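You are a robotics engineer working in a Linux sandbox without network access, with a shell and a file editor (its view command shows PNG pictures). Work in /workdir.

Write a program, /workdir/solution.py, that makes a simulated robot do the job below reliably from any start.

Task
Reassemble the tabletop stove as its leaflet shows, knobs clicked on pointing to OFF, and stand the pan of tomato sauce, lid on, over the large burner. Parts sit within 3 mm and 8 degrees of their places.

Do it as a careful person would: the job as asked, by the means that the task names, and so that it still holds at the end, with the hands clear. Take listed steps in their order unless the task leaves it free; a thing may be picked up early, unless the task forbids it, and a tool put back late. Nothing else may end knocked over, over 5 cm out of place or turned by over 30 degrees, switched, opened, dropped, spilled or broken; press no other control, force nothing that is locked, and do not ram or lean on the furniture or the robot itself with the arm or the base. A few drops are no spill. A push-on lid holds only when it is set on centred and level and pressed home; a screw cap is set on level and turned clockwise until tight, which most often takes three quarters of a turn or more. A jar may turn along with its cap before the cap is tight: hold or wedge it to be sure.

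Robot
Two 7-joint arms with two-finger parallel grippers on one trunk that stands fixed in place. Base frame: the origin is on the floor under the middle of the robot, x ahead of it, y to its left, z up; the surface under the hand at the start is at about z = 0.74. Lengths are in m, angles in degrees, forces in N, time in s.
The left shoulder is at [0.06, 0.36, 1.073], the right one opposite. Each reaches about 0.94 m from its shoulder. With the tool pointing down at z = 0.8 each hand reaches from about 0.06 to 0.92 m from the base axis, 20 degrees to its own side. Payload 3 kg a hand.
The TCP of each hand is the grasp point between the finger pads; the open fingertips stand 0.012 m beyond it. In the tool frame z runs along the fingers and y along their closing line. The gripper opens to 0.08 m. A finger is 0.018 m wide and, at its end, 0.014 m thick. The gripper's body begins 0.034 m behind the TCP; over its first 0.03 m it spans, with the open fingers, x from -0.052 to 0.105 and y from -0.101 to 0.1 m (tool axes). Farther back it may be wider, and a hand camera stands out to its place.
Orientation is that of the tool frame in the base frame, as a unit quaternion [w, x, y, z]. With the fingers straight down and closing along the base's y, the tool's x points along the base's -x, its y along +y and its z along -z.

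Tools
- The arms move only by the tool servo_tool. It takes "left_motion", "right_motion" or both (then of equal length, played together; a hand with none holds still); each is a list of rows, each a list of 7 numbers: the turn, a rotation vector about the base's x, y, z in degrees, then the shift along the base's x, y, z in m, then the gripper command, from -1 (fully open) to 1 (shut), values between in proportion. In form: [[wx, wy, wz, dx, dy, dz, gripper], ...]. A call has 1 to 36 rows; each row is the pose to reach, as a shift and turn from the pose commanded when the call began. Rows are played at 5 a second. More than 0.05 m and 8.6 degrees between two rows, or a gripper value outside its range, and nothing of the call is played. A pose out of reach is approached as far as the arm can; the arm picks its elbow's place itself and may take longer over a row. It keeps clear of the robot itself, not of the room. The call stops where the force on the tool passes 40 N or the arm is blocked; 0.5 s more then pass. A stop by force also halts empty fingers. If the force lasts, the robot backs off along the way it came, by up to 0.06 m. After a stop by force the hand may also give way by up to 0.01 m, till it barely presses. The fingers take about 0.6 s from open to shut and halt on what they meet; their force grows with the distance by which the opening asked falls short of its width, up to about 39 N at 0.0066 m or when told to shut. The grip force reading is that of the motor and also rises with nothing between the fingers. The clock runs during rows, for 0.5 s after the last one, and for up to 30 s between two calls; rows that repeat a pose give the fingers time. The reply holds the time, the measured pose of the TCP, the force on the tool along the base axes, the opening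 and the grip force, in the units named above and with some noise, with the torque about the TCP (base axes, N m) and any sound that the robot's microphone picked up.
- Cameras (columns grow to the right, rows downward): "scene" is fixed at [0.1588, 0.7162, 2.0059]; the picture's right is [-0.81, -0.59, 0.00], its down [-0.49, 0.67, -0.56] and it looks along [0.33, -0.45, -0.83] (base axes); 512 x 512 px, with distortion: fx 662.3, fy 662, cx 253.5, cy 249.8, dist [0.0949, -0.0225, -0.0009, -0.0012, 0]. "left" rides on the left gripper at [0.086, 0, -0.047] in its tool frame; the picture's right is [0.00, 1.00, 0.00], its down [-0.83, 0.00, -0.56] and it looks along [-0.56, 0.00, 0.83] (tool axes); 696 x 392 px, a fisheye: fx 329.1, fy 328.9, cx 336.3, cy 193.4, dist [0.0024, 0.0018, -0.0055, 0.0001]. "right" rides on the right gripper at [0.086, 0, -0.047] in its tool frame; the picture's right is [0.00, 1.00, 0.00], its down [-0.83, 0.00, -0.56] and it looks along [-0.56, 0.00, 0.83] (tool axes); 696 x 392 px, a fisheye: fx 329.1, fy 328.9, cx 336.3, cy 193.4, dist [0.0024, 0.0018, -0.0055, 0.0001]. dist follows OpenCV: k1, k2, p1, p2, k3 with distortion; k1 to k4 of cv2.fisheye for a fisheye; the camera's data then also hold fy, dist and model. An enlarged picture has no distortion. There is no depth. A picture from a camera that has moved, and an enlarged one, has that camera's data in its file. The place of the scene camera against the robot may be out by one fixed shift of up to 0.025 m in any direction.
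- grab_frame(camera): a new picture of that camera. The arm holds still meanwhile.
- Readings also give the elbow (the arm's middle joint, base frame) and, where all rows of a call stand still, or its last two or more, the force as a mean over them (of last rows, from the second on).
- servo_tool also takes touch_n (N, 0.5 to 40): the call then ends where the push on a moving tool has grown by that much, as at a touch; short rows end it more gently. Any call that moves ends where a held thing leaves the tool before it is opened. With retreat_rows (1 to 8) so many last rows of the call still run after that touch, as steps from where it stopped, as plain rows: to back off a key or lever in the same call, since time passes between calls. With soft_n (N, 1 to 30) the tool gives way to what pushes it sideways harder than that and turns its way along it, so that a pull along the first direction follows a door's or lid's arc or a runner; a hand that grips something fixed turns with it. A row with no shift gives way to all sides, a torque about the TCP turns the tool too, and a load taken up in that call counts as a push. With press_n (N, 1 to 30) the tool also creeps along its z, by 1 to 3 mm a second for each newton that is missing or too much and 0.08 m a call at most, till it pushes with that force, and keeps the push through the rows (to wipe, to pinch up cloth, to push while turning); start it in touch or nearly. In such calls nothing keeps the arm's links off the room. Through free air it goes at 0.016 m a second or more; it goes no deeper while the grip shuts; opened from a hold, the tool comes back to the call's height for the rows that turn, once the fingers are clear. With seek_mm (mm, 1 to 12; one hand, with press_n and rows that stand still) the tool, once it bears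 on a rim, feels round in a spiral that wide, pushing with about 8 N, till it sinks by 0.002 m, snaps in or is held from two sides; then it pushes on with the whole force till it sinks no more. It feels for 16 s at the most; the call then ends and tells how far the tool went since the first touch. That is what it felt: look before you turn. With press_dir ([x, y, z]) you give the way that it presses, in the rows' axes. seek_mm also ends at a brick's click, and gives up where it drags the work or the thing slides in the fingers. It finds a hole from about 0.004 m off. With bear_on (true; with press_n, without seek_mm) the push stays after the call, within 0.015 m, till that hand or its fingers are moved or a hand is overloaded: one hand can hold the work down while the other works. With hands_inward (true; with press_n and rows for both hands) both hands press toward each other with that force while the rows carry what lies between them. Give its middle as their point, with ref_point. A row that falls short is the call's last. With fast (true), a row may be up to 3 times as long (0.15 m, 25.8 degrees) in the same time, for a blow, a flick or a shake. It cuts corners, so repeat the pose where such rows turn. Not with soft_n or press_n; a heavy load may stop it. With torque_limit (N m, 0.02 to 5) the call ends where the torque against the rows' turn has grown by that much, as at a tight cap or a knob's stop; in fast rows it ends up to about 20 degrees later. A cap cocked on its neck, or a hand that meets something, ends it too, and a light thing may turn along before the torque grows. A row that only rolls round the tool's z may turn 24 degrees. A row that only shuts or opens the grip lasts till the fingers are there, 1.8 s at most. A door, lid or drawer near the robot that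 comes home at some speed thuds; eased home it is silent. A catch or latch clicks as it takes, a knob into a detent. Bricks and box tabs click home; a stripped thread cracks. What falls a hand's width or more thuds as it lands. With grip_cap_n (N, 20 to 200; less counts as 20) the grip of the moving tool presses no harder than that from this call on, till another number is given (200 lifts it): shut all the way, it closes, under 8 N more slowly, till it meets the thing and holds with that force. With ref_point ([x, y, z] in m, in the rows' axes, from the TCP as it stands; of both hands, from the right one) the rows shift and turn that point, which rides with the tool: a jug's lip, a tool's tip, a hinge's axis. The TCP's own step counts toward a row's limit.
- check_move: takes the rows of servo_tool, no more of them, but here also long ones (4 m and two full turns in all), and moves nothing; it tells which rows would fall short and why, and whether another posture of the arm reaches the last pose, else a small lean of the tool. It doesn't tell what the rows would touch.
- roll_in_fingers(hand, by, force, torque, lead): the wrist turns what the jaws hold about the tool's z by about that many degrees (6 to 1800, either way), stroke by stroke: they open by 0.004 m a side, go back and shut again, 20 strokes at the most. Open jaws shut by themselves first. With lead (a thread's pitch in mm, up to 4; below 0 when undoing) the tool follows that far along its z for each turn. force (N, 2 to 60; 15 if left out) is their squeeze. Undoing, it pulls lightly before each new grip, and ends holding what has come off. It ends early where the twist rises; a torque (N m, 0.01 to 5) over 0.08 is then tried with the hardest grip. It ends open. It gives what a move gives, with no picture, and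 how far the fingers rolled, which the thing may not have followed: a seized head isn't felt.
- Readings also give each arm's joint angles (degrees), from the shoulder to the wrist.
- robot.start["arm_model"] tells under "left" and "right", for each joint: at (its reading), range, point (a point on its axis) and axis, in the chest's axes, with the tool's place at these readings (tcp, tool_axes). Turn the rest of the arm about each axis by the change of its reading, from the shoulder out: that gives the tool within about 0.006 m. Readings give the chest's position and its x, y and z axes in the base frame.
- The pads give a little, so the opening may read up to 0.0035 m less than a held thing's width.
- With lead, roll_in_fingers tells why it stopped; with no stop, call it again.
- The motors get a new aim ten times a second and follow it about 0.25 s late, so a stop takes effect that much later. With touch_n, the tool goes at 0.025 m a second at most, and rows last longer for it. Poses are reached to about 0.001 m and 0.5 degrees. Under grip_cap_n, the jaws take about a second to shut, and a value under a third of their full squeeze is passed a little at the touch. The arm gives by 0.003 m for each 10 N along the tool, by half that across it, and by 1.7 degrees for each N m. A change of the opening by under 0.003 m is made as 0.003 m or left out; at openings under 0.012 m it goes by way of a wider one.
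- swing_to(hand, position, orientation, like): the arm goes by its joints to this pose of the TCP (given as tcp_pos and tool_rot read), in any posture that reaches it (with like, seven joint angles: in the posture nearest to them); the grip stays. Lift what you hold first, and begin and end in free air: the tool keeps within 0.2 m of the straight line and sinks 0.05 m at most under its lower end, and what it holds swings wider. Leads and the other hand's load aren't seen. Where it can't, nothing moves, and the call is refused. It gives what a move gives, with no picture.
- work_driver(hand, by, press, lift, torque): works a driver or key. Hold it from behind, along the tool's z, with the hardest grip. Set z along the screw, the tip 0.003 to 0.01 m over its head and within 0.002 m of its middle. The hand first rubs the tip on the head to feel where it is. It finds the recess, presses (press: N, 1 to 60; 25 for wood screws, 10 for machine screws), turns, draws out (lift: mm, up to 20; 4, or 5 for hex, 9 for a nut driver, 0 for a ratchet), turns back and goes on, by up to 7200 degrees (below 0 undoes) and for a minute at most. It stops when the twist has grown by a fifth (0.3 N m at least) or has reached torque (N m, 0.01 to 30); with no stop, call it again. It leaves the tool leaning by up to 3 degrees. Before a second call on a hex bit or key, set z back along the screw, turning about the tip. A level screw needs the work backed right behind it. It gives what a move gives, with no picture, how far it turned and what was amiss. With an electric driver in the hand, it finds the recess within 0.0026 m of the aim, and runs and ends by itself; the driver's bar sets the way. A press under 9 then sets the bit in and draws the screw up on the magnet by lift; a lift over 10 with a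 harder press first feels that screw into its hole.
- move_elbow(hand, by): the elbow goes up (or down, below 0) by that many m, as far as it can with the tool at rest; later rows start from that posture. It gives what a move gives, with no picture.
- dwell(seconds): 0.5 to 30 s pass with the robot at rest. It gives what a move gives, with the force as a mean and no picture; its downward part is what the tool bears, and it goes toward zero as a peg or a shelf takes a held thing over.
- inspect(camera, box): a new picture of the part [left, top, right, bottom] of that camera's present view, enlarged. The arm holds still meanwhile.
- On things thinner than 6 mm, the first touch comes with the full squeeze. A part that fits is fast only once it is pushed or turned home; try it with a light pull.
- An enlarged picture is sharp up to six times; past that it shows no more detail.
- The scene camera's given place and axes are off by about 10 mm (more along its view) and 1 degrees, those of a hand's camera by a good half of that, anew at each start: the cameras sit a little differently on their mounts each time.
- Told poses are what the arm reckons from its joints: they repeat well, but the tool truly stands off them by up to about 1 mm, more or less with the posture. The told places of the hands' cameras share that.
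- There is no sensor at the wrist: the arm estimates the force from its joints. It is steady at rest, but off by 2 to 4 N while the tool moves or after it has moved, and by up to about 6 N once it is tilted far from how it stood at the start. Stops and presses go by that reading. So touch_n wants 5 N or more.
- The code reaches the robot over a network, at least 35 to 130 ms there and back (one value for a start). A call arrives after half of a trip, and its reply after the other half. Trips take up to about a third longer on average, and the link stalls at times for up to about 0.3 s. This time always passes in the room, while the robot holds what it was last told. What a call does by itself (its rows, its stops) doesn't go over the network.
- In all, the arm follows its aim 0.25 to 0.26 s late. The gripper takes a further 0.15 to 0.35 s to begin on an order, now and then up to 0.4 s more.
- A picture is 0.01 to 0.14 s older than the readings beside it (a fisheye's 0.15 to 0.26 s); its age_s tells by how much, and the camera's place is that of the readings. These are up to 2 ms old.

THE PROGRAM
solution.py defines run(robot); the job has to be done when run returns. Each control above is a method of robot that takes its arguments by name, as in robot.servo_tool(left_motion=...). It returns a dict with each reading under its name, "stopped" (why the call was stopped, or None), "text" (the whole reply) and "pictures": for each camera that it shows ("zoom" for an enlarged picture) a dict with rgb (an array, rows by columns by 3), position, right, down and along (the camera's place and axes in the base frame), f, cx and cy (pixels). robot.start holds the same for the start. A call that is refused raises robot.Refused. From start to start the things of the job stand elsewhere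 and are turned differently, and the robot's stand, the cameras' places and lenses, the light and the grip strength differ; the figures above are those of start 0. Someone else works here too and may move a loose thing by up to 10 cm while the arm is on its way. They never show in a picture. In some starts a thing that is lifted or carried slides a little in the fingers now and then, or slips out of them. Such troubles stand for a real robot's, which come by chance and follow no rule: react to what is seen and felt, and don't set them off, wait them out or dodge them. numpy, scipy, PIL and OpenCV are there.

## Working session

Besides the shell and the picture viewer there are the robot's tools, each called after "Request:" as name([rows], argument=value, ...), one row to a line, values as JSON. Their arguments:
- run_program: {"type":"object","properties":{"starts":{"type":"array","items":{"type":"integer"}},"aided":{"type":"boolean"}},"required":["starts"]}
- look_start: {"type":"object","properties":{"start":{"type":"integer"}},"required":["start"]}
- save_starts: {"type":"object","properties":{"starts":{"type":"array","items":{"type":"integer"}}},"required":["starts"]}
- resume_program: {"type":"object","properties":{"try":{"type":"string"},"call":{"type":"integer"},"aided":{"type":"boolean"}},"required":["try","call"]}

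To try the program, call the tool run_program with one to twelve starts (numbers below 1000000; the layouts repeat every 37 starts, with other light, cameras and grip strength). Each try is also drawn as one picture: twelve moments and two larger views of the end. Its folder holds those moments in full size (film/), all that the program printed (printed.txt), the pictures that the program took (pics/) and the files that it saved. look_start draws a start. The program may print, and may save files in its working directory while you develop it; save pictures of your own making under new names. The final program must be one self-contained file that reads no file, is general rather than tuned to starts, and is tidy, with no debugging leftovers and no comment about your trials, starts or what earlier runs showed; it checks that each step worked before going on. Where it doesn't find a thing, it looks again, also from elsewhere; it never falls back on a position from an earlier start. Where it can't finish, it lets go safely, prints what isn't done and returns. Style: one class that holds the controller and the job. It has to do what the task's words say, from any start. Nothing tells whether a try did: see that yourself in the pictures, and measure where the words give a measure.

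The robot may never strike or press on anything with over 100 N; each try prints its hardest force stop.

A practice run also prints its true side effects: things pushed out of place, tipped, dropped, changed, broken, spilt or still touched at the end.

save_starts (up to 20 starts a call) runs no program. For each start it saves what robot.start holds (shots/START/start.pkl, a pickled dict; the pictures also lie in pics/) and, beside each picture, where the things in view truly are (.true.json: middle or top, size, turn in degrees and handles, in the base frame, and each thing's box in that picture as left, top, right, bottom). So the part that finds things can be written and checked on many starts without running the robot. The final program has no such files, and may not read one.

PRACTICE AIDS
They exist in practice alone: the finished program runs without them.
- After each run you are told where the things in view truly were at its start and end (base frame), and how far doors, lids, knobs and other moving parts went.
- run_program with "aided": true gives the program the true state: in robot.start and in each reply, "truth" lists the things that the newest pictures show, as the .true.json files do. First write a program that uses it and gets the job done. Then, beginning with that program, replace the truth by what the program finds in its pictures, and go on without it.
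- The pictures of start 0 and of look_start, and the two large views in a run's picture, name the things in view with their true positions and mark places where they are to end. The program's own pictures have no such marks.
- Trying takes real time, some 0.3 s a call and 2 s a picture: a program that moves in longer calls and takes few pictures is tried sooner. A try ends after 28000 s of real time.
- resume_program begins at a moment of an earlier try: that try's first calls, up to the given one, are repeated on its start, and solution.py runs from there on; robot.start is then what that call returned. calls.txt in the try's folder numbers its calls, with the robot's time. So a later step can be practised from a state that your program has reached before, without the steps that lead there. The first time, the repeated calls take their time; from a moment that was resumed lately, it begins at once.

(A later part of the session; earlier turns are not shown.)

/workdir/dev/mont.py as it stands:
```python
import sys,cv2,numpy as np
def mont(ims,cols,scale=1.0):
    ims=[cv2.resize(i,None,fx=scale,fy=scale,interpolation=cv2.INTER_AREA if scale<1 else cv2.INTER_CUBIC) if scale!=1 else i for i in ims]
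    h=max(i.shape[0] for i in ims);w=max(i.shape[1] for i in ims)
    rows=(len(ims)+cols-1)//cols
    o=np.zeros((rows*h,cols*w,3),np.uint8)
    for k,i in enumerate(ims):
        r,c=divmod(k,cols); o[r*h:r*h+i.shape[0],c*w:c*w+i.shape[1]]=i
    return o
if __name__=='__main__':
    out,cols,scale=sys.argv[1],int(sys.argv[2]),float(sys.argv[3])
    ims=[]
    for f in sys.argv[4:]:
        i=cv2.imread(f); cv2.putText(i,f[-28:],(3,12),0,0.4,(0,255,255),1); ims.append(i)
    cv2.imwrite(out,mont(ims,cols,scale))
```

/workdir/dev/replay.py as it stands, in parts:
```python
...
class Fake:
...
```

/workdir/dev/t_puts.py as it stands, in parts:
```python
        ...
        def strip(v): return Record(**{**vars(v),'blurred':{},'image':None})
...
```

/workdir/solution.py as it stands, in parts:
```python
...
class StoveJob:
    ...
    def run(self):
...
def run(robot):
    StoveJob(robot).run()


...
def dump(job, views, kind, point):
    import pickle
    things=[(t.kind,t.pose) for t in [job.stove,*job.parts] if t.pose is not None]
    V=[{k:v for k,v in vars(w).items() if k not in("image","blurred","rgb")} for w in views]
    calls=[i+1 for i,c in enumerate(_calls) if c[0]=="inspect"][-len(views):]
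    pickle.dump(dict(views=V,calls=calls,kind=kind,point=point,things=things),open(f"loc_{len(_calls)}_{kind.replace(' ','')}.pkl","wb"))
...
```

Request:
run_program(starts=[311,312,313,314,315,316,317,318,319,320,321,322])

```text
start 311: the program ran to its end; ended at 794 s after 428 calls; force stops 0; side effects: none; picture: runs/044_start311/film.png
truly, at the start (base frame, m): tabletop stove middle [0.61, -0.098, 0.779], turned -91.0 degrees; mixer tube middle [0.761, 0.085, 0.755], turned -79.0 degrees; large burner crown middle [0.7, 0.378, 0.749], turned -44.0 degrees; large flame cap middle [0.777, -0.123, 0.745], turned -115.0 degrees; pan stand middle [0.587, 0.213, 0.766], turned -102.0 degrees; mixer tube middle [0.793, 0.04, 0.755], turned -107.0 degrees; medium burner crown middle [0.735, 0.205, 0.749], turned -93.0 degrees; medium flame cap middle [0.761, -0.235, 0.745], turned -89.0 degrees; pan stand middle [0.873, 0.183, 0.766], turned -85.0 degrees; mixer tube middle [0.768, -0.046, 0.755], turned -64.0 degrees; small burner crown middle [0.863, 0.353, 0.749], turned -18.0 degrees; small flame cap middle [0.823, -0.305, 0.745], turned -98.0 degrees; pan stand middle [0.519, 0.374, 0.766], turned -103.0 degrees; small sauce pan middle [0.875, -0.489, 0.762], turned -109.0 degrees; pan lid middle [0.677, -0.45, 0.759], turned -90.0 degrees; control knob middle [0.443, -0.349, 0.752], turned -100.0 degrees
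truly, at the end (base frame, m): tabletop stove middle [0.61, -0.098, 0.779], turned -91.0 degrees; large burner crown middle [0.637, 0.046, 0.815], turned -91.0 degrees; large flame cap middle [0.642, 0.046, 0.826], turned -136.0 degrees; pan stand middle [0.641, 0.046, 0.816], turned -91.0 degrees; medium burner crown middle [0.634, -0.099, 0.815], turned -91.0 degrees; medium flame cap middle [0.639, -0.099, 0.826], turned -110.0 degrees; pan stand middle [0.636, -0.244, 0.816], turned -91.0 degrees; small burner crown middle [0.631, -0.243, 0.815], turned -91.0 degrees; small flame cap middle [0.634, -0.243, 0.826], turned -109.0 degrees; pan stand middle [0.638, -0.099, 0.816], turned -92.0 degrees; small sauce pan middle [0.624, 0.097, 0.864], turned 109.0 degrees; pan lid middle [0.642, 0.046, 0.9], turned -91.0 degrees; control knob middle [0.533, -0.242, 0.805], turned -91.0 degrees; control knob middle [0.539, 0.048, 0.805], turned -92.0 degrees; control knob middle [0.536, -0.097, 0.805], turned -91.0 degrees; jar lid middle [0.742, 0.603, 0.747], turned -90.0 degrees
The stove is assembled and the lidded pan stands on it.

start 312: the program ran to its end; ended at 944 s after 510 calls; force stops 0; side effects: none; picture: runs/044_start312/film.png
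truly, at the start (base frame, m): tabletop stove middle [0.607, -0.108, 0.779], turned -85.0 degrees; mixer tube middle [0.816, 0.077, 0.755], turned -88.0 degrees; large burner crown middle [0.696, 0.347, 0.749], turned -77.0 degrees; large flame cap middle [0.795, -0.098, 0.745], turned -85.0 degrees; pan stand middle [0.57, 0.211, 0.766], turned -84.0 degrees; mixer tube middle [0.83, 0.033, 0.755], turned -61.0 degrees; medium burner crown middle [0.929, 0.266, 0.749], turned -135.0 degrees; medium flame cap middle [0.825, -0.183, 0.745], turned -94.0 degrees; pan stand middle [0.757, 0.218, 0.766], turned -82.0 degrees; mixer tube middle [0.779, -0.039, 0.755], turned -60.0 degrees; small burner crown middle [0.9, 0.38, 0.749], turned 2.0 degrees; small flame cap middle [0.784, -0.27, 0.745], turned -81.0 degrees; pan stand middle [0.553, 0.393, 0.766], turned -69.0 degrees; small sauce pan middle [0.867, -0.479, 0.762], turned -102.0 degrees; pan lid middle [0.677, -0.455, 0.759], turned -95.0 degrees; control knob middle [0.484, -0.383, 0.752], turned -101.0 degrees
truly, at the end (base frame, m): tabletop stove middle [0.607, -0.108, 0.779], turned -85.0 degrees; large burner crown middle [0.617, 0.039, 0.815], turned -84.0 degrees; large flame cap middle [0.622, 0.04, 0.826], turned -90.0 degrees; pan stand middle [0.65, -0.249, 0.816], turned -85.0 degrees; medium burner crown middle [0.632, -0.106, 0.815], turned -84.0 degrees; medium flame cap middle [0.636, -0.106, 0.826], turned -119.0 degrees; pan stand middle [0.622, 0.04, 0.816], turned -85.0 degrees; small burner crown middle [0.645, -0.25, 0.815], turned -85.0 degrees; small flame cap middle [0.65, -0.25, 0.826], turned -85.0 degrees; pan stand middle [0.635, -0.105, 0.816], turned 5.0 degrees; small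 sauce pan middle [0.599, 0.088, 0.864], turned 115.0 degrees; pan lid middle [0.623, 0.039, 0.9], turned -100.0 degrees; control knob middle [0.534, -0.115, 0.805], turned -85.0 degrees; control knob middle [0.548, -0.259, 0.805], turned -85.0 degrees; control knob middle [0.52, 0.029, 0.805], turned -85.0 degrees; jar lid middle [0.57, 0.603, 0.747], turned -90.0 degrees
Setback: the medium crown is not between the fingers.
The stove is assembled and the lidded pan stands on it.

start 313: the program ran to its end; ended at 795 s after 441 calls; force stops 0; side effects: none; picture: runs/044_start313/film.png
truly, at the start (base frame, m): tabletop stove middle [0.593, -0.126, 0.779], turned -89.0 degrees; mixer tube middle [0.749, 0.059, 0.755], turned -94.0 degrees; large burner crown middle [0.726, 0.343, 0.749], turned -70.0 degrees; large flame cap middle [0.803, -0.138, 0.745], turned -101.0 degrees; pan stand middle [0.538, 0.193, 0.766], turned -111.0 degrees; mixer tube middle [0.737, -0.052, 0.755], turned -61.0 degrees; medium burner crown middle [0.869, 0.336, 0.749], turned -117.0 degrees; medium flame cap middle [0.793, -0.232, 0.745], turned -96.0 degrees; pan stand middle [0.797, 0.2, 0.766], turned -115.0 degrees; mixer tube middle [0.727, -0.134, 0.755], turned -72.0 degrees; small burner crown middle [0.817, 0.441, 0.749], turned -17.0 degrees; small flame cap middle [0.755, -0.334, 0.745], turned -59.0 degrees; pan stand middle [0.592, 0.395, 0.766], turned -107.0 degrees; small sauce pan middle [0.831, -0.522, 0.762], turned -97.0 degrees; pan lid middle [0.677, -0.45, 0.759], turned -90.0 degrees; control knob middle [0.438, -0.277, 0.752], turned -101.0 degrees
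truly, at the end (base frame, m): tabletop stove middle [0.593, -0.126, 0.779], turned -89.0 degrees; large burner crown middle [0.613, 0.019, 0.815], turned -89.0 degrees; large flame cap middle [0.618, 0.02, 0.826], turned -100.0 degrees; pan stand middle [0.624, -0.271, 0.816], turned -89.0 degrees; medium burner crown middle [0.616, -0.125, 0.815], turned -90.0 degrees; medium flame cap middle [0.621, -0.125, 0.826], turned -95.0 degrees; pan stand middle [0.62, -0.125, 0.816], turned -180.0 degrees; small burner crown middle [0.619, -0.27, 0.815], turned -89.0 degrees; small flame cap middle [0.624, -0.271, 0.826], turned -58.0 degrees; pan stand middle [0.619, 0.019, 0.816], turned -89.0 degrees; small sauce pan middle [0.599, 0.071, 0.864], turned 111.0 degrees; pan lid middle [0.619, 0.019, 0.9], turned -90.0 degrees; control knob middle [0.516, 0.018, 0.805], turned -89.0 degrees; control knob middle [0.521, -0.272, 0.805], turned -89.0 degrees; control knob middle [0.519, -0.127, 0.804], turned -90.0 degrees; jar lid middle [0.57, 0.603, 0.747], turned -90.0 degrees
Setback: the stand is not between the fingers.
The stove is assembled and the lidded pan stands on it.

start 314: the program ran to its end; ended at 821 s after 436 calls; force stops 0; side effects: none; picture: runs/044_start314/film.png
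truly, at the start (base frame, m): tabletop stove middle [0.6, -0.106, 0.779], turned -84.0 degrees; mixer tube middle [0.826, 0.051, 0.755], turned -111.0 degrees; large burner crown middle [0.675, 0.386, 0.749], turned -72.0 degrees; large flame cap middle [0.792, -0.109, 0.745], turned -114.0 degrees; pan stand middle [0.556, 0.218, 0.766], turned -86.0 degrees; mixer tube middle [0.831, -0.032, 0.755], turned -100.0 degrees; medium burner crown middle [0.879, 0.331, 0.749], turned -116.0 degrees; medium flame cap middle [0.809, -0.239, 0.745], turned -106.0 degrees; pan stand middle [0.716, 0.216, 0.766], turned -85.0 degrees; mixer tube middle [0.767, 0.03, 0.755], turned -120.0 degrees; small burner crown middle [0.789, 0.352, 0.749], turned -36.0 degrees; small flame cap middle [0.821, -0.329, 0.745], turned -87.0 degrees; pan stand middle [0.506, 0.376, 0.766], turned -89.0 degrees; small sauce pan middle [0.822, -0.505, 0.762], turned -90.0 degrees; pan lid middle [0.677, -0.45, 0.759], turned -90.0 degrees; control knob middle [0.497, -0.411, 0.752], turned -53.0 degrees
truly, at the end (base frame, m): tabletop stove middle [0.6, -0.106, 0.779], turned -84.0 degrees; large burner crown middle [0.607, 0.041, 0.815], turned -84.0 degrees; large flame cap middle [0.611, 0.041, 0.826], turned -118.0 degrees; pan stand middle [0.643, -0.247, 0.816], turned -84.0 degrees; medium burner crown middle [0.623, -0.103, 0.815], turned -83.0 degrees; medium flame cap middle [0.628, -0.103, 0.826], turned -89.0 degrees; pan stand middle [0.612, 0.041, 0.816], turned -84.0 degrees; small burner crown middle [0.639, -0.247, 0.815], turned -84.0 degrees; small flame cap middle [0.644, -0.247, 0.826], turned -90.0 degrees; pan stand middle [0.628, -0.103, 0.816], turned -84.0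 degrees; small sauce pan middle [0.588, 0.09, 0.864], turned 117.0 degrees; pan lid middle [0.613, 0.041, 0.9], turned -93.0 degrees; control knob middle [0.51, 0.03, 0.805], turned -84.0 degrees; control knob middle [0.542, -0.258, 0.805], turned -84.0 degrees; control knob middle [0.526, -0.114, 0.805], turned -84.0 degrees; jar lid middle [0.57, 0.603, 0.747], turned -90.0 degrees
The stove is assembled and the lidded pan stands on it.

start 315: the program ran to its end; ended at 862 s after 465 calls; force stops 0; side effects: none; picture: runs/044_start315/film.png
truly, at the start (base frame, m): tabletop stove middle [0.611, -0.096, 0.779], turned -91.0 degrees; mixer tube middle [0.827, 0.071, 0.755], turned -75.0 degrees; large burner crown middle [0.67, 0.369, 0.749], turned -44.0 degrees; large flame cap middle [0.782, -0.141, 0.745], turned -97.0 degrees; pan stand middle [0.613, 0.216, 0.766], turned -85.0 degrees; mixer tube middle [0.755, -0.072, 0.755], turned -112.0 degrees; medium burner crown middle [0.937, 0.289, 0.749], turned -97.0 degrees; medium flame cap middle [0.769, -0.223, 0.745], turned -80.0 degrees; pan stand middle [0.76, 0.206, 0.766], turned -89.0 degrees; mixer tube middle [0.811, -0.058, 0.755], turned -58.0 degrees; small burner crown middle [0.801, 0.435, 0.749], turned -41.0 degrees; small flame cap middle [0.832, -0.317, 0.745], turned -101.0 degrees; pan stand middle [0.504, 0.379, 0.766], turned -62.0 degrees; small sauce pan middle [0.902, -0.501, 0.762], turned -114.0 degrees; pan lid middle [0.688, -0.439, 0.759], turned -91.0 degrees; control knob middle [0.504, -0.39, 0.752], turned -95.0 degrees
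truly, at the end (base frame, m): tabletop stove middle [0.611, -0.096, 0.779], turned -91.0 degrees; large burner crown middle [0.636, 0.048, 0.815], turned -91.0 degrees; large flame cap middle [0.641, 0.049, 0.826], turned -108.0 degrees; pan stand middle [0.641, 0.049, 0.816], turned -91.0 degrees; medium burner crown middle [0.634, -0.096, 0.815], turned -91.0 degrees; medium flame cap middle [0.639, -0.096, 0.826], turned -91.0 degrees; pan stand middle [0.637, -0.241, 0.816], turned -91.0 degrees; small burner crown middle [0.632, -0.241, 0.815], turned -91.0 degrees; small flame cap middle [0.636, -0.241, 0.826], turned -126.0 degrees; pan stand middle [0.638, -0.096, 0.816], turned -91.0 degrees; small sauce pan middle [0.624, 0.1, 0.864], turned 108.0 degrees; pan lid middle [0.642, 0.048, 0.9], turned -92.0 degrees; control knob middle [0.534, -0.24, 0.805], turned -91.0 degrees; control knob middle [0.539, 0.05, 0.805], turned -91.0 degrees; control knob middle [0.537, -0.095, 0.805], turned -91.0 degrees; jar lid middle [0.57, 0.603, 0.747], turned -90.0 degrees
Setback: the stand slipped out of the fingers.
The stove is assembled and the lidded pan stands on it.

start 316: the program ran to its end; ended at 872 s after 462 calls; force stops 0; side effects: none; picture: runs/044_start316/film.png
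truly, at the start (base frame, m): tabletop stove middle [0.604, -0.104, 0.779], turned -95.0 degrees; mixer tube middle [0.837, 0.105, 0.755], turned -72.0 degrees; large burner crown middle [0.726, 0.343, 0.749], turned -70.0 degrees; large flame cap middle [0.787, -0.073, 0.745], turned -91.0 degrees; pan stand middle [0.535, 0.216, 0.766], turned -94.0 degrees; mixer tube middle [0.765, -0.017, 0.755], turned -95.0 degrees; medium burner crown middle [0.932, 0.277, 0.749], turned -92.0 degrees; medium flame cap middle [0.8, -0.15, 0.745], turned -81.0 degrees; pan stand middle [0.744, 0.215, 0.766], turned -80.0 degrees; mixer tube middle [0.811, 0.017, 0.755], turned -93.0 degrees; small burner crown middle [0.842, 0.349, 0.749], turned -46.0 degrees; small flame cap middle [0.821, -0.257, 0.745], turned -97.0 degrees; pan stand middle [0.589, 0.373, 0.766], turned -102.0 degrees; small sauce pan middle [0.906, -0.509, 0.762], turned -94.0 degrees; pan lid middle [0.678, -0.45, 0.759], turned -87.0 degrees; control knob middle [0.56, -0.402, 0.752], turned -84.0 degrees
truly, at the end (base frame, m): tabletop stove middle [0.604, -0.104, 0.779], turned -95.0 degrees; large burner crown middle [0.641, 0.038, 0.815], turned -95.0 degrees; large flame cap middle [0.645, 0.038, 0.826], turned -107.0 degrees; pan stand middle [0.619, -0.252, 0.816], turned -95.0 degrees; medium burner crown middle [0.627, -0.107, 0.815], turned -95.0 degrees; medium flame cap middle [0.633, -0.107, 0.826], turned -76.0 degrees; pan stand middle [0.632, -0.106, 0.816], turned -95.0 degrees; small burner crown middle [0.614, -0.25, 0.815], turned -97.0 degrees; small flame cap middle [0.619, -0.251, 0.826], turned -94.0 degrees; pan stand middle [0.646, 0.037, 0.816], turned -95.0 degrees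; small sauce pan middle [0.633, 0.089, 0.864], turned 104.0 degrees; pan lid middle [0.647, 0.037, 0.9], turned -83.0 degrees; control knob middle [0.544, 0.047, 0.805], turned -96.0 degrees; control knob middle [0.517, -0.242, 0.805], turned -95.0 degrees; control knob middle [0.531, -0.097, 0.805], turned -96.0 degrees; jar lid middle [0.57, 0.603, 0.747], turned -90.0 degrees
The stove is assembled and the lidded pan stands on it.

start 317: the program ran to its end; ended at 759 s after 430 calls; force stops 0; side effects: none; picture: runs/044_start317/film.png
truly, at the start (base frame, m): tabletop stove middle [0.623, -0.106, 0.779], turned -88.0 degrees; mixer tube middle [0.824, 0.075, 0.755], turned -123.0 degrees; large burner crown middle [0.681, 0.363, 0.749], turned -64.0 degrees; large flame cap middle [0.808, -0.082, 0.745], turned -97.0 degrees; pan stand middle [0.49, 0.222, 0.766], turned -90.0 degrees; mixer tube middle [0.829, -0.018, 0.755], turned -86.0 degrees; medium burner crown middle [0.787, 0.319, 0.749], turned -94.0 degrees; medium flame cap middle [0.779, -0.186, 0.745], turned -88.0 degrees; pan stand middle [0.773, 0.202, 0.766], turned -81.0 degrees; mixer tube middle [0.78, 0.051, 0.755], turned -108.0 degrees; small burner crown middle [0.891, 0.341, 0.749], turned -4.0 degrees; small flame cap middle [0.778, -0.253, 0.745], turned -107.0 degrees; pan stand middle [0.539, 0.377, 0.766], turned -92.0 degrees; small sauce pan middle [0.882, -0.486, 0.762], turned -109.0 degrees; pan lid middle [0.68, -0.449, 0.759], turned -86.0 degrees; control knob middle [0.47, -0.299, 0.752], turned -87.0 degrees
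truly, at the end (base frame, m): tabletop stove middle [0.623, -0.106, 0.779], turned -88.0 degrees; large burner crown middle [0.643, 0.038, 0.815], turned -89.0 degrees; large flame cap middle [0.647, 0.038, 0.826], turned -115.0 degrees; pan stand middle [0.656, -0.251, 0.816], turned -88.0 degrees; medium burner crown middle [0.647, -0.106, 0.815], turned -88.0 degrees; medium flame cap middle [0.652, -0.105, 0.826], turned -87.0 degrees; pan stand middle [0.646, 0.039, 0.816], turned -88.0 degrees; small burner crown middle [0.651, -0.25, 0.815], turned -89.0 degrees; small flame cap middle [0.657, -0.25, 0.826], turned -105.0 degrees; pan stand middle [0.652, -0.105, 0.816], turned -88.0 degrees; small sauce pan middle [0.626, 0.089, 0.864], turned 112.0 degrees; pan lid middle [0.648, 0.038, 0.9], turned -84.0 degrees; control knob middle [0.554, -0.254, 0.805], turned -89.0 degrees; control knob middle [0.545, 0.036, 0.805], turned -89.0 degrees; control knob middle [0.549, -0.109, 0.805], turned -88.0 degrees; jar lid middle [0.57, 0.603, 0.747], turned -90.0 degrees
The stove is assembled and the lidded pan stands on it.

start 318: the program ran to its end; ended at 881 s after 469 calls; force stops 0; side effects: none; picture: runs/044_start318/film.png
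truly, at the start (base frame, m): tabletop stove middle [0.594, -0.111, 0.779], turned -88.0 degrees; mixer tube middle [0.769, 0.114, 0.755], turned -128.0 degrees; large burner crown middle [0.818, 0.251, 0.749], turned -97.0 degrees; large flame cap middle [0.811, -0.101, 0.745], turned -117.0 degrees; pan stand middle [0.538, 0.213, 0.766], turned -103.0 degrees; mixer tube middle [0.753, -0.015, 0.755], turned -118.0 degrees; medium burner crown middle [0.919, 0.232, 0.749], turned -133.0 degrees; medium flame cap middle [0.802, -0.205, 0.745], turned -122.0 degrees; pan stand middle [0.699, 0.207, 0.766], turned -92.0 degrees; mixer tube middle [0.742, 0.052, 0.755], turned -99.0 degrees; small burner crown middle [0.797, 0.449, 0.749], turned -55.0 degrees; small flame cap middle [0.779, -0.313, 0.745], turned -91.0 degrees; pan stand middle [0.537, 0.398, 0.766], turned -77.0 degrees; small sauce pan middle [0.857, -0.496, 0.762], turned -110.0 degrees; pan lid middle [0.677, -0.45, 0.759], turned -90.0 degrees; control knob middle [0.462, -0.368, 0.752], turned -88.0 degrees
truly, at the end (base frame, m): tabletop stove middle [0.594, -0.111, 0.779], turned -88.0 degrees; large burner crown middle [0.612, 0.035, 0.815], turned -88.0 degrees; large flame cap middle [0.617, 0.035, 0.826], turned -114.0 degrees; pan stand middle [0.628, -0.255, 0.816], turned -88.0 degrees; medium burner crown middle [0.618, -0.111, 0.815], turned -87.0 degrees; medium flame cap middle [0.623, -0.11, 0.826], turned -110.0 degrees; pan stand middle [0.616, 0.035, 0.816], turned -88.0 degrees; small burner crown middle [0.623, -0.254, 0.815], turned -87.0 degrees; small flame cap middle [0.627, -0.253, 0.826], turned -89.0 degrees; pan stand middle [0.623, -0.11, 0.816], turned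 -88.0 degrees; small sauce pan middle [0.596, 0.086, 0.864], turned 112.0 degrees; pan lid middle [0.618, 0.035, 0.9], turned -87.0 degrees; control knob middle [0.515, 0.031, 0.805], turned -88.0 degrees; control knob middle [0.52, -0.114, 0.805], turned -88.0 degrees; control knob middle [0.526, -0.259, 0.805], turned -88.0 degrees; jar lid middle [0.57, 0.603, 0.747], turned -90.0 degrees
Setback: the hand met something on its way down to the stand.
The stove is assembled and the lidded pan stands on it.

start 319: the program ran to its end; ended at 798 s after 432 calls; force stops 0; side effects: none; picture: runs/044_start319/film.png
truly, at the start (base frame, m): tabletop stove middle [0.65, -0.117, 0.779], turned -89.0 degrees; mixer tube middle [0.833, 0.079, 0.755], turned -70.0 degrees; large burner crown middle [0.726, 0.343, 0.749], turned -70.0 degrees; large flame cap middle [0.813, -0.147, 0.745], turned -93.0 degrees; pan stand middle [0.491, 0.213, 0.766], turned -82.0 degrees; mixer tube middle [0.793, -0.072, 0.755], turned -110.0 degrees; medium burner crown middle [0.922, 0.267, 0.749], turned -123.0 degrees; medium flame cap middle [0.804, -0.229, 0.745], turned -82.0 degrees; pan stand middle [0.771, 0.196, 0.766], turned -73.0 degrees; mixer tube middle [0.785, 0.018, 0.755], turned -84.0 degrees; small burner crown middle [0.822, 0.332, 0.749], turned -57.0 degrees; small flame cap middle [0.82, -0.302, 0.745], turned -74.0 degrees; pan stand middle [0.587, 0.378, 0.766], turned -101.0 degrees; small sauce pan middle [0.837, -0.514, 0.762], turned -99.0 degrees; pan lid middle [0.671, -0.443, 0.759], turned -89.0 degrees; control knob middle [0.473, -0.376, 0.752], turned -88.0 degrees
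truly, at the end (base frame, m): tabletop stove middle [0.65, -0.117, 0.779], turned -89.0 degrees; large burner crown middle [0.671, 0.027, 0.815], turned -89.0 degrees; large flame cap middle [0.676, 0.027, 0.826], turned -92.0 degrees; pan stand middle [0.681, -0.261, 0.816], turned -89.0 degrees; medium burner crown middle [0.675, -0.117, 0.815], turned -89.0 degrees; medium flame cap middle [0.679, -0.117, 0.826], turned -72.0 degrees; pan stand middle [0.679, -0.117, 0.816], turned -89.0 degrees; small burner crown middle [0.676, -0.262, 0.815], turned -89.0 degrees; small flame cap middle [0.681, -0.262, 0.826], turned -83.0 degrees; pan stand middle [0.675, 0.028, 0.816], turned -90.0 degrees; small sauce pan middle [0.656, 0.079, 0.864], turned 111.0 degrees; pan lid middle [0.676, 0.028, 0.9], turned -89.0 degrees; control knob middle [0.574, 0.026, 0.805], turned -89.0 degrees; control knob middle [0.576, -0.119, 0.805], turned -89.0 degrees; control knob middle [0.578, -0.264, 0.805], turned -90.0 degrees; jar lid middle [0.57, 0.603, 0.747], turned -90.0 degrees
The stove is assembled and the lidded pan stands on it.

start 320: the program ran to its end; ended at 816 s after 426 calls; force stops 0; side effects: none; picture: runs/044_start320/film.png
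truly, at the start (base frame, m): tabletop stove middle [0.629, -0.127, 0.779], turned -92.0 degrees; mixer tube middle [0.827, 0.007, 0.755], turned -79.0 degrees; large burner crown middle [0.667, 0.394, 0.749], turned -106.0 degrees; large flame cap middle [0.813, -0.094, 0.745], turned -95.0 degrees; pan stand middle [0.504, 0.19, 0.766], turned -101.0 degrees; mixer tube middle [0.836, -0.025, 0.755], turned -78.0 degrees; medium burner crown middle [0.876, 0.338, 0.749], turned -139.0 degrees; medium flame cap middle [0.811, -0.205, 0.745], turned -92.0 degrees; pan stand middle [0.824, 0.199, 0.766], turned -122.0 degrees; mixer tube middle [0.782, -0.013, 0.755], turned -79.0 degrees; small burner crown middle [0.756, 0.416, 0.749], turned -8.0 degrees; small flame cap middle [0.829, -0.312, 0.745], turned -72.0 degrees; pan stand middle [0.509, 0.399, 0.766], turned -112.0 degrees; small sauce pan middle [0.865, -0.502, 0.762], turned -90.0 degrees; pan lid middle [0.68, -0.466, 0.759], turned -84.0 degrees; control knob middle [0.449, -0.341, 0.752], turned -96.0 degrees
truly, at the end (base frame, m): tabletop stove middle [0.629, -0.127, 0.779], turned -92.0 degrees; large burner crown middle [0.658, 0.018, 0.815], turned -92.0 degrees; large flame cap middle [0.662, 0.017, 0.826], turned -117.0 degrees; pan stand middle [0.652, -0.272, 0.816], turned -92.0 degrees; medium burner crown middle [0.653, -0.128, 0.815], turned -92.0 degrees; medium flame cap middle [0.657, -0.128, 0.826], turned 36.0 degrees; pan stand middle [0.663, 0.018, 0.816], turned -92.0 degrees; small burner crown middle [0.648, -0.272, 0.815], turned -92.0 degrees; small flame cap middle [0.652, -0.272, 0.826], turned -64.0 degrees; pan stand middle [0.657, -0.128, 0.816], turned -92.0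 degrees; small sauce pan middle [0.646, 0.068, 0.864], turned 108.0 degrees; pan lid middle [0.664, 0.015, 0.9], turned -86.0 degrees; control knob middle [0.55, -0.269, 0.805], turned -92.0 degrees; control knob middle [0.56, 0.021, 0.805], turned -92.0 degrees; control knob middle [0.555, -0.124, 0.805], turned -92.0 degrees; jar lid middle [0.57, 0.603, 0.747], turned -90.0 degrees
The stove is assembled and the lidded pan stands on it.

start 321: the program ran to its end; ended at 916 s after 468 calls; force stops 0; side effects: none; picture: runs/044_start321/film.png
truly, at the start (base frame, m): tabletop stove middle [0.64, -0.104, 0.779], turned -87.0 degrees; mixer tube middle [0.829, 0.081, 0.755], turned -119.0 degrees; large burner crown middle [0.728, 0.34, 0.749], turned -86.0 degrees; large flame cap middle [0.803, -0.108, 0.745], turned -90.0 degrees; pan stand middle [0.608, 0.225, 0.766], turned -91.0 degrees; mixer tube middle [0.782, -0.051, 0.755], turned -96.0 degrees; medium burner crown middle [0.9, 0.24, 0.749], turned -152.0 degrees; medium flame cap middle [0.819, -0.223, 0.745], turned -101.0 degrees; pan stand middle [0.753, 0.21, 0.766], turned -83.0 degrees; mixer tube middle [0.828, 0.009, 0.755], turned -63.0 degrees; small burner crown middle [0.913, 0.334, 0.749], turned -63.0 degrees; small flame cap middle [0.82, -0.313, 0.745], turned -83.0 degrees; pan stand middle [0.585, 0.391, 0.766], turned -104.0 degrees; small sauce pan middle [0.835, -0.505, 0.762], turned -94.0 degrees; pan lid middle [0.675, -0.43, 0.759], turned -91.0 degrees; control knob middle [0.447, -0.304, 0.752], turned -69.0 degrees
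truly, at the end (base frame, m): tabletop stove middle [0.64, -0.104, 0.779], turned -87.0 degrees; large burner crown middle [0.658, 0.042, 0.815], turned -87.0 degrees; large flame cap middle [0.662, 0.043, 0.826], turned -87.0 degrees; pan stand middle [0.675, -0.249, 0.816], turned -87.0 degrees; medium burner crown middle [0.664, -0.102, 0.815], turned -86.0 degrees; medium flame cap middle [0.668, -0.102, 0.826], turned -107.0 degrees; pan stand middle [0.669, -0.103, 0.816], turned -87.0 degrees; small burner crown middle [0.671, -0.248, 0.815], turned -87.0 degrees; small flame cap middle [0.675, -0.249, 0.826], turned -60.0 degrees; pan stand middle [0.661, 0.042, 0.816], turned -88.0 degrees; small sauce pan middle [0.642, 0.09, 0.864], turned 113.0 degrees; pan lid middle [0.664, 0.041, 0.9], turned -88.0 degrees; control knob middle [0.567, -0.108, 0.805], turned -88.0 degrees; control knob middle [0.573, -0.253, 0.805], turned -88.0 degrees; control knob middle [0.56, 0.037, 0.805], turned -87.0 degrees; jar lid middle [0.57, 0.603, 0.747], turned -90.0 degrees
Setback: the small crown slipped out of the fingers.
The stove is assembled and the lidded pan stands on it.

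start 322: the program ran to its end; ended at 811 s after 430 calls; force stops 0; side effects: none; picture: runs/044_start322/film.png
truly, at the start (base frame, m): tabletop stove middle [0.592, -0.12, 0.779], turned -82.0 degrees; mixer tube middle [0.795, 0.097, 0.755], turned -107.0 degrees; large burner crown middle [0.686, 0.35, 0.749], turned -77.0 degrees; large flame cap middle [0.806, -0.111, 0.745], turned -89.0 degrees; pan stand middle [0.582, 0.209, 0.766], turned -110.0 degrees; mixer tube middle [0.758, 0.089, 0.755], turned -120.0 degrees; medium burner crown middle [0.887, 0.319, 0.749], turned -86.0 degrees; medium flame cap middle [0.798, -0.208, 0.745], turned -101.0 degrees; pan stand middle [0.755, 0.2, 0.766], turned -100.0 degrees; mixer tube middle [0.767, -0.006, 0.755], turned -109.0 degrees; small burner crown middle [0.8, 0.325, 0.749], turned -53.0 degrees; small flame cap middle [0.797, -0.299, 0.745], turned -127.0 degrees; pan stand middle [0.562, 0.384, 0.766], turned -95.0 degrees; small sauce pan middle [0.847, -0.493, 0.762], turned -97.0 degrees; pan lid middle [0.677, -0.45, 0.759], turned -90.0 degrees; control knob middle [0.56, -0.393, 0.752], turned -77.0 degrees
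truly, at the end (base frame, m): tabletop stove middle [0.592, -0.12, 0.779], turned -82.0 degrees; large burner crown middle [0.594, 0.026, 0.815], turned -81.0 degrees; large flame cap middle [0.598, 0.027, 0.826], turned -100.0 degrees; pan stand middle [0.641, -0.259, 0.816], turned -82.0 degrees; medium burner crown middle [0.615, -0.116, 0.815], turned -82.0 degrees; medium flame cap middle [0.62, -0.115, 0.826], turned -92.0 degrees; pan stand middle [0.62, -0.116, 0.816], turned -82.0 degrees; small burner crown middle [0.636, -0.26, 0.815], turned -81.0 degrees; small flame cap middle [0.641, -0.26, 0.826], turned -128.0 degrees; pan stand middle [0.599, 0.027, 0.816], turned -82.0 degrees; small sauce pan middle [0.573, 0.075, 0.864], turned 118.0 degrees; pan lid middle [0.597, 0.028, 0.9], turned -92.0 degrees; control knob middle [0.54, -0.274, 0.805], turned -82.0 degrees; control knob middle [0.519, -0.131, 0.805], turned -82.0 degrees; control knob middle [0.498, 0.013, 0.805], turned -82.0 degrees; jar lid middle [0.57, 0.603, 0.747], turned -90.0 degrees
The stove is assembled and the lidded pan stands on it.
```

```bash
cd /workdir; python3 dev/sum.py runs/044_start* | cut -c1-150; grep -h "s stand" runs/044_start312/dbg.txt runs/044_start313/dbg.txt runs/044_start318/dbg.txt| cut -c1-170; cat dev/state.py
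```

```text
== runs/044_start311 428 calls; checks 18 max xy 1.3 min found 0.58 jams 1 seeks 0
      [155]    hold [ 0.1 -0.4 -0.1] [ 1.7 -0.2 -4.4] 0.82 232
== runs/044_start312 510 calls; checks 18 max xy 1.3 min found 0.57 jams 4 seeks 0
   [134] TROUBLE the medium crown is not between the fingers 
      [246]    hold [ 0.3 -0.   0.1] [ 0.   3.1 -0.1] 0.73 278
      [476]    hold [ 1.8 -0.3 -0.1] [ 0.   1.6 -0.4] 0.84 152
== runs/044_start313 441 calls; checks 18 max xy 1.1 min found 0.54 jams 3 seeks 0
   [316] TROUBLE the stand is not between the fingers 
== runs/044_start314 436 calls; checks 18 max xy 0.7 min found 0.47 jams 0 seeks 0
== runs/044_start315 465 calls; checks 18 max xy 1.0 min found 0.59 jams 4 seeks 0
   [377] TROUBLE the stand slipped out of the fingers at [0.64 0.25 0.82] 
== runs/044_start316 462 calls; checks 18 max xy 1.4 min found 0.58 jams 0 seeks 0
== runs/044_start317 430 calls; checks 18 max xy 1.0 min found 0.6 jams 3 seeks 0
== runs/044_start318 469 calls; checks 18 max xy 1.0 min found 0.52 jams 4 seeks 0
      [80]    hold [-0.2  0.   0.4] [-0.4  3.2 -0.2] 0.9 55
      [144]    hold [-0.2 -0.2  0.3] [ 0.1 -0.2 -5.4] 0.76 209
   [331] TROUBLE the hand met something on its way down to the stand 
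== runs/044_start319 432 calls; checks 18 max xy 1.5 min found 0.58 jams 0 seeks 0
      [281]    hold [-0.4  0.2 -2.3] [-0.2 -0.5 -0.1] 0.91 80
== runs/044_start320 426 calls; checks 18 max xy 1.8 min found 0.57 jams 1 seeks 0
== runs/044_start321 468 calls; checks 18 max xy 2.0 min found 0.64 jams 3 seeks 0
   [200] TROUBLE the small crown slipped out of the fingers at [0.42 0.04 0.85] 
      [315]    hold [ 0.4  0.  -3.8] [-0.1  1.3  0.1] 0.84 80
== runs/044_start322 430 calls; checks 18 max xy 1.5 min found 0.61 jams 0 seeks 0
[178] 371s stand [552.3 392.4 740.   20.8   0. ] -> rake left [66. 50.  0.] [  0.927   0.272   0.795 141.988  50.      0.   ] [-0.078  0.061 -0.   ]
[390] 720s stand [569.8 210.1 740.    5.8   0. ] -> place right [51.  4.  0.] [ 0.622 -0.28   0.843 49.998  3.969 -0.021] 0.9
[408] 746s stand [552.  392.  740.   80.9   0. ] -> place left [36. -0.  0.] [ 0.611 -0.136  0.843 50.088 -0.04  -0.034] 1.2
[429] 777s stand [757.7 217.3 740.    7.9   0. ] -> place left [53. -8.  0.] [ 0.596  0.007  0.844 50.216 -8.05  -0.041] 1.4
[312] 543s stand [797.6 200.  740.   64.9   0. ] -> place left [-160.    4.    0.] [  0.648  -0.153   0.844 135.89    4.048  -0.032] 1.3
[321] 561s stand [740.1 283.1 740.   65.2   0. ] -> place left [-160.    4.    0.] [  0.648  -0.153   0.844 135.89    4.048  -0.032] 1.4
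[339] 587s stand [591.9 394.6 740.   73.2   0. ] -> place left [-152.   -8.    0.] [   0.647    0.05     0.844 -134.11    -7.963    0.052] 1.6
[357] 614s stand [538.1 193.  740.   68.8   0. ] -> place right [24. -0.  0.] [ 0.594 -0.299  0.843 45.89  -0.036 -0.046] 1.0
[328] 593s stand [538.2 212.9 740.   76.6   0. ] -> place right [32. -0.  0.] [ 0.6   -0.285  0.843 47.044 -0.019 -0.056] 1.0
[349] 628s stand [699.5 206.9 740.   -2.4   0. ] -> place left [-137.   -8.    0.] [   0.646    0.065    0.844 -132.956   -7.981    0.056] 1.3
[368] 670s stand [537.2 397.7 740.   12.7   0. ] -> place left [-32.  -0.   0.] [  0.592  -0.083   0.843 -42.956  -0.052   0.022] 1.2
[388] 701s stand [469.5 250.9 740.   75.4   0. ] -> place right [120.  -0.   0.] [  0.657  -0.283   0.843 137.121   0.049  -0.037] 1.1
"""Replay a run up to a call with the run's own code and pickle the job state."""
import sys, types, pickle, glob, cv2, os
sys.path.insert(0,'/workdir/dev')
from replay import Fake, Done, load, rgb
def state(d, stop):
    f=f'/workdir/view/state_{os.path.basename(d)}_{stop}.pkl'
    if os.path.exists(f): return pickle.load(open(f,'rb'))
    src=open(d+'/solution.py').read().split('# ---- development only')[0]
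    m={}; exec(src,m); m['log']=lambda *a:None; m['dump']=lambda *a:None; m['show']=lambda p:0
    R=Fake(d,stop); job=m['StoveJob'](R); R.job=job
    try: job.run()
    except Done: pass
    S={k:v for k,v in vars(job).items() if k!='robot'}; S['readings']={k:v for k,v in S['readings'].items() if k!='pictures'}
    pickle.dump(S,open(f,'wb')); return S
```

```bash
cd /workdir; grep -h CHECK runs/04[034]_start*/dbg.txt | python3 -c "
import sys,re,collections,numpy as np
D=collections.defaultdict(list)
for l in sys.stdin:
    k=l.split('CHECK')[1].split('[')[0].strip(); v=[float(x) for x in re.findall(r'-?\d+\.?\d*',l.split('CHECK')[1])]; D[k].append(v)
for k,v in D.items():
    v=np.array(v); print(f'{k:13s} n={len(v):3d} found min {np.sort(v[:,6])[:3]} med {np.median(v[:,6]):.2f} | xy max {np.hypot(v[:,0],v[:,1]).max():.1f} mean {v[:,:3].mean(0).round(2)} sd {v[:,:3].std(0).round(2)} z max {v[:,2].max():.1f} tilt max {np.hypot(v[:,3],v[:,4]).max():.1f} yaw max {abs(v[:,5]).max():.1f}')
"; awk -F'[][]' '$2>=128 && $2<=215' runs/044_start312/dbg.txt | cut -c1-170 | grep -v -E "found|hold|base"
```

```text
tube          n=106 found min [0.77 0.77 0.77] med 0.86 | xy max 1.0 mean [0.13 0.01 0.1 ] sd [0.38 0.32 0.19] z max 0.7 tilt max 0.7 yaw max 0.0
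large crown   n= 35 found min [0.59 0.61 0.61] med 0.66 | xy max 1.0 mean [ 0.1  -0.08 -0.09] sd [0.43 0.34 0.09] z max 0.1 tilt max 0.4 yaw max 0.8
medium crown  n= 35 found min [0.58 0.59 0.6 ] med 0.66 | xy max 1.4 mean [0.13 0.06 0.01] sd [0.32 0.44 0.15] z max 0.4 tilt max 0.5 yaw max 1.3
small crown   n= 35 found min [0.59 0.59 0.6 ] med 0.65 | xy max 1.7 mean [0.13 0.02 0.09] sd [0.45 0.42 0.18] z max 0.6 tilt max 0.5 yaw max 1.9
small cap     n= 35 found min [0.87 0.9  0.9 ] med 0.93 | xy max 1.5 mean [-0.09 -0.03  0.23] sd [0.49 0.43 0.3 ] z max 1.0 tilt max 1.2 yaw max 0.0
large cap     n= 35 found min [0.9 0.9 0.9] med 0.94 | xy max 1.3 mean [ 0.16 -0.03  0.11] sd [0.41 0.39 0.3 ] z max 0.8 tilt max 0.8 yaw max 0.0
medium cap    n= 35 found min [0.89 0.9  0.91] med 0.94 | xy max 0.9 mean [-0.07 -0.09  0.2 ] sd [0.39 0.34 0.21] z max 0.8 tilt max 1.2 yaw max 0.0
knob          n=105 found min [0.73 0.74 0.75] med 0.81 | xy max 0.6 mean [-0.04 -0.04 -0.11] sd [0.25 0.21 0.28] z max 0.7 tilt max 0.8 yaw max 0.7
stand         n=105 found min [0.8  0.81 0.82] med 0.85 | xy max 1.3 mean [ 0.01 -0.15  0.04] sd [0.4  0.38 0.15] z max 0.6 tilt max 0.2 yaw max 0.5
pan           n= 70 found min [0.47 0.51 0.52] med 0.72 | xy max 2.0 mean [-0.47 -0.14  0.01] sd [0.64 0.59 0.37] z max 0.9 tilt max 1.0 yaw max 0.6
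lid           n= 35 found min [0.76 0.77 0.79] med 0.83 | xy max 1.6 mean [ 0.21  0.12 -0.44] sd [0.47 0.38 0.39] z max 0.7 tilt max 0.6 yaw max 0.0
[128]    CHECK large crown [-0.2 -0.  -0.1] [-0.   0.   0.1] 0.69 311
[128] 255s medium crown [931.9 262.3 740.  -44.5   0. ] -> stopover left [165.  30.   0.] [   0.415   -0.103    0.757 -144.51    30.       0.   ] 5.6
[132]    above [932.  262.9 739.5 -44.3   0. ] 0.74 294 
[133]    short 0.2 off [-0.1  0.4] push 0.1
[134] TROUBLE the medium crown is not between the fingers
[139] 289s small crown [900.3 384.  740.   90.9   0. ] -> stopover left [141.  35.   0.] [ 0.424  0.206  0.757 55.49  35.     0.   ] 3.4
[143]    above [899.5 384.5 739.7  92.3   0. ] 0.81 261 
[144]    short 0.0 off [-0.5 -0.2] push 0.8
[145]    close [899.6 384.2 739.9  93.    0.1] 0.87 258 off [-0.5 -0.1 -0.2]
[146]    gap 0.039 of 0.04
[153]    short 0.2 off [ 0.3 -0.5] push 7.9
[157] 335s small crown [420.3 199.5 740.    5.5   0. ] -> place right [5. 8. 0.] [ 0.651 -0.249  0.821  5.49   7.981  0.013] 1.4
[161]    above [420.  200.2 740.2   5.1   0. ] 0.7 256 
[162]    short -0.7 off [0.2 0. ] push 0.8
[163]    close [420.1 200.1 740.5   5.    0.1] 0.79 231 off [-0.2 -0.2  1. ]
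[165]    gap 0.0393 of 0.04
[173]    short 0.2 off [ 0.4 -0.1] push 4.6
[178]    CHECK small crown [-0.  -0.3 -0.2] [-0.1  0.3  0.1] 0.65 222
[178] rake medium crown [983.8 227.2 740.  -43.9   0. ] [2.8, 4.1, 2.9]
[178] 371s stand [552.3 392.4 740.   20.8   0. ] -> rake left [66. 50.  0.] [  0.927   0.272   0.795 141.988  50.      0.   ] [-0.078  0.061 -0.   ]
[182]    above [552.8 392.5 740.4  20.9   0. ] 0.94 356 
[183]    short 0.1 off [-0.2 -0.2] push -0.6
[184]    close [552.4 392.7 740.5  20.9   0.1] 0.93 350 off [0.2 0.3 0.3]
[185]    gap 0.0058 of 0.006
[192]    short -0.5 off [ 0.  -0.8] push 2.5
[202]    short 0.5 off [-0.4 -0.6] push 5.2
[206] 427s medium crown [909.3 285.4 740.  -43.9   0. ] -> stopover left [166.  25.   0.] [   0.416   -0.103    0.757 -144.574   25.       0.   ] 4.7
[209]    above [910.3 286.3 740.  -43.7   0. ] 0.76 292 
[210]    short -0.2 off [-0.5  0.3] push 1.3
[211]    close [910.3 286.3 739.9 -44.    0. ] 0.82 268 off [-0.6  0.1 -0.2]
[212]    gap 0.0488 of 0.05
```

```bash
cd /workdir; for d in runs/04[034]_start* runs/03[01]_start*; do [ -f $d/dbg.txt ] && echo -n "$(basename $d) " && grep "CHECK pan" $d/dbg.txt | tail -1 | sed 's/.*CHECK pan//' ; done | awk '{print $(NF-1), $0}' | sort -n | cut -c1-110 | head -14; cat dev/replay.py; cat dev/lib.py
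```

```text
0.47 044_start314  [-0.2 -0.7  0.9] [0.  0.2 0.4] 0.47 678
0.51 040_start285  [-1.1 -0.3  0. ] [0.8 0.2 0.4] 0.51 703
0.52 040_start279  [-0.5 -1.9  0.1] [0.2 0.3 0. ] 0.52 548
0.52 043_start299  [0. 0. 0.] [ 0.4  0.3 -0.4] 0.52 660
0.52 044_start318  [ 0.3 -0.7 -0.4] [0.9 0.2 0.6] 0.52 645
0.53 031_start262  [-0.6 -0.1 -0.2] [ 0.7  0.2 -0.3] 0.53 548
0.54 031_start252  [-0.1  0.   0. ] [0.  0.1 0.4] 0.54 532
0.54 043_start300  [ 0.7 -0.1  0. ] [0.8 0.3 0.1] 0.54 610
0.54 043_start309  [-0.4  0.1 -0.1] [0.8 0.3 0.3] 0.54 567
0.54 044_start313  [-0.3 -0.5  0. ] [ 0.5 -0.9  0.4] 0.54 550
0.55 040_start278  [-1.1  0.6  0.1] [ 0.8 -0.3  0.6] 0.55 580
0.55 040_start286  [-0.  -0.4  0.6] [ 0.9 -0.2  0.3] 0.55 552
0.55 043_start301  [-0.5  0.4 -0.3] [-0.3  0.5 -0.3] 0.55 532
0.55 043_start305  [-0.7  0.6 -0.2] [0.8 0.2 0.1] 0.55 593
from lib import *
class Done(Exception): pass
def load(d):
    st,log=pickle.load(open(d+'/log.pkl','rb'))
    files=[f for f in sorted(glob.glob(d+'/pics/*.png'),key=lambda f:int(f.split('/')[-1].split('_')[0])) if not f.split('/')[-1].startswith('000')]
    k=0
    for n,kw,r in log:
        for c,p in r.get('pictures',{}).items():
            if k<len(files): assert c in files[k],(c,files[k]); p['file']=files[k]
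            k+=1
    return st,log
def rgb(r):
    for p in r.get('pictures',{}).values():
        if 'rgb' not in p: p['rgb']=cv2.imread(p['file'])[...,::-1].copy()
    return r
class Fake:
    class Refused(Exception): pass
    def __init__(s,d,stop=None): s.start,s.log=load(d); s.i=0; s.stop=stop or len(s.log)
    def __getattr__(s,name):
        def call(**kw):
            if s.i>=s.stop: raise Done()
            while name!='servo_tool' and s.log[s.i][0]=='servo_tool':
                s.job.readings.update(s.log[s.i][2]); s.i+=1
            n,k,r=s.log[s.i]
            if n!=name and name=='servo_tool': return {**s.job.readings,'stopped':None,'heard':''}
            assert n==name,(s.i,n,name)
            s.i+=1
            return rgb(r)
        return call
VERBOSE=[True]
def log(*a):
    if VERBOSE[0]: print(f'[{ROBOT.i}]',*a)
def view_at(log_,i,hand,mount):
    n,kw,r=log_[i-1]; prev=[x[2] for x in log_[:i] if f'{hand}_tcp_pos' in x[2]][-1]
    w,x,y,z=prev[f'{hand}_tool_rot']; P=frame(*prev[f'{hand}_tcp_pos']); P[:3,:3]=Rotation.from_quat([x,y,z,w]).as_matrix()*[-1,1,-1]
    return view_of(list(rgb(r)['pictures'].values())[0],P,mount,prev[f'{hand}_finger_gap'])
import sys,glob,pickle,time,warnings
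sys.path.insert(0,'/workdir/dev')
from mont import mont
for _f in sorted(glob.glob('/workdir/src/[a-z]_*.py')): exec(compile(open(_f).read(),_f,'exec'))
np.set_printoptions(suppress=True,precision=3,linewidth=220)
def oldview(f,mount=MOUNT,gap=0.08):
    d=pickle.load(open(f,'rb')); t,R=d['pose']; H=np.eye(4); H[:3,:3]=R@np.diag([-1,1,-1]); H[:3,3]=t
    return view_of(list(d['pictures'].values())[0],H,mount,gap)
def draw(v,items,others=(),gamma=0.7,flip=True,text=''):
    im=((v.rgb[...,::-1]/255.)**gamma*255).astype(np.uint8).copy()
    for k,(s,p) in enumerate(items):
        P,_=outline(v,s,p,others)
        for q in project(v,P): cv2.circle(im,tuple(int(round(x*8)) for x in q),10 if v.lens is None else 3,[(0,255,0),(255,0,255),(255,255,0)][k%3],-1,cv2.LINE_AA,3)
    if flip: im=im[::-1,::-1].copy()
    cv2.putText(im,text,(4,22),0,0.7,(0,255,255),2)
    return im
def show(p): return np.r_[p[:3,3]*1000,np.degrees(np.arctan2(p[1,0],p[0,0])),tilt_of(p)].round(2)
def survey_of(d):
    s=pickle.load(open(d+'/survey.pkl','rb')); V=[]
    for h in s['views']:
        for v in s['views'][h]:
            v.image=view_of(dict(rgb=v.rgb,f=1,cx=0,cy=0),v.hand,MOUNT,0.08).image; V.append(v)
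    return V,s
```

```bash
cd /workdir/dev; cat > t_panchk.py <<'EOF'
"""Collect the inputs of the last sits_right (pan under its lid) of some runs."""
import sys,pickle,os
from multiprocessing import Pool
from replay import Fake, Done
def one(d):
    f=f'/workdir/view/panchk_{os.path.basename(d)}.pkl'
    if os.path.exists(f): return
    src=open(d+'/solution.py').read().split('# ---- development only')[0]
    m={}; exec(src,m); m['log']=lambda *a:None; m['dump']=lambda *a:None; m['show']=lambda p:0
    vo=m['view_of']
    def view_of(p,*a):
        v=vo(p,*a); v.rgb=p['rgb']; return v
    m['view_of']=view_of
    J=m['StoveJob']; plain=J.sits_right
    def sits_right(self,part,place,views):
        if part.kind=='pan' and len(views)==3:
            S={k:v for k,v in vars(self).items() if k!='robot'}; S['readings']={k:v for k,v in S['readings'].items() if k!='pictures'}
            pickle.dump((S,views),open(f,'wb'))
        return plain(self,part,place,views)
    J.sits_right=sits_right
    R=Fake(d); job=J(R); R.job=job
    try: job.run()
    except Done: pass
if __name__=='__main__':
    with Pool(4) as p: p.map(one,sys.argv[1:],1)
EOF
nproc; time OMP_NUM_THREADS=1 OPENBLAS_NUM_THREADS=1 timeout 570 python3 t_panchk.py /workdir/runs/{044_start314,040_start285,040_start279,043_start299,044_start318,043_start300,043_start307,044_start316}; ls ../view/panchk*
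```

```text
2
The stove is assembled and the lidded pan stands on it.
The stove is assembled and the lidded pan stands on it.
The stove is assembled and the lidded pan stands on it.
Setback: the hand met something on its way down to the stand.
The stove is assembled and the lidded pan stands on it.
The stove is assembled and the lidded pan stands on it.
The stove is assembled and the lidded pan stands on it.
Setback: the knob slipped out of the fingers.
Setback: something has been moved.
The stove is assembled and the lidded pan stands on it.
The stove is assembled and the lidded pan stands on it.
../view/panchk_040_start279.pkl
../view/panchk_040_start285.pkl
../view/panchk_043_start299.pkl
../view/panchk_043_start300.pkl
../view/panchk_043_start307.pkl
../view/panchk_044_start314.pkl
../view/panchk_044_start316.pkl
../view/panchk_044_start318.pkl
real	8m25.120s
user	16m0.978s
sys	0m10.663s
```

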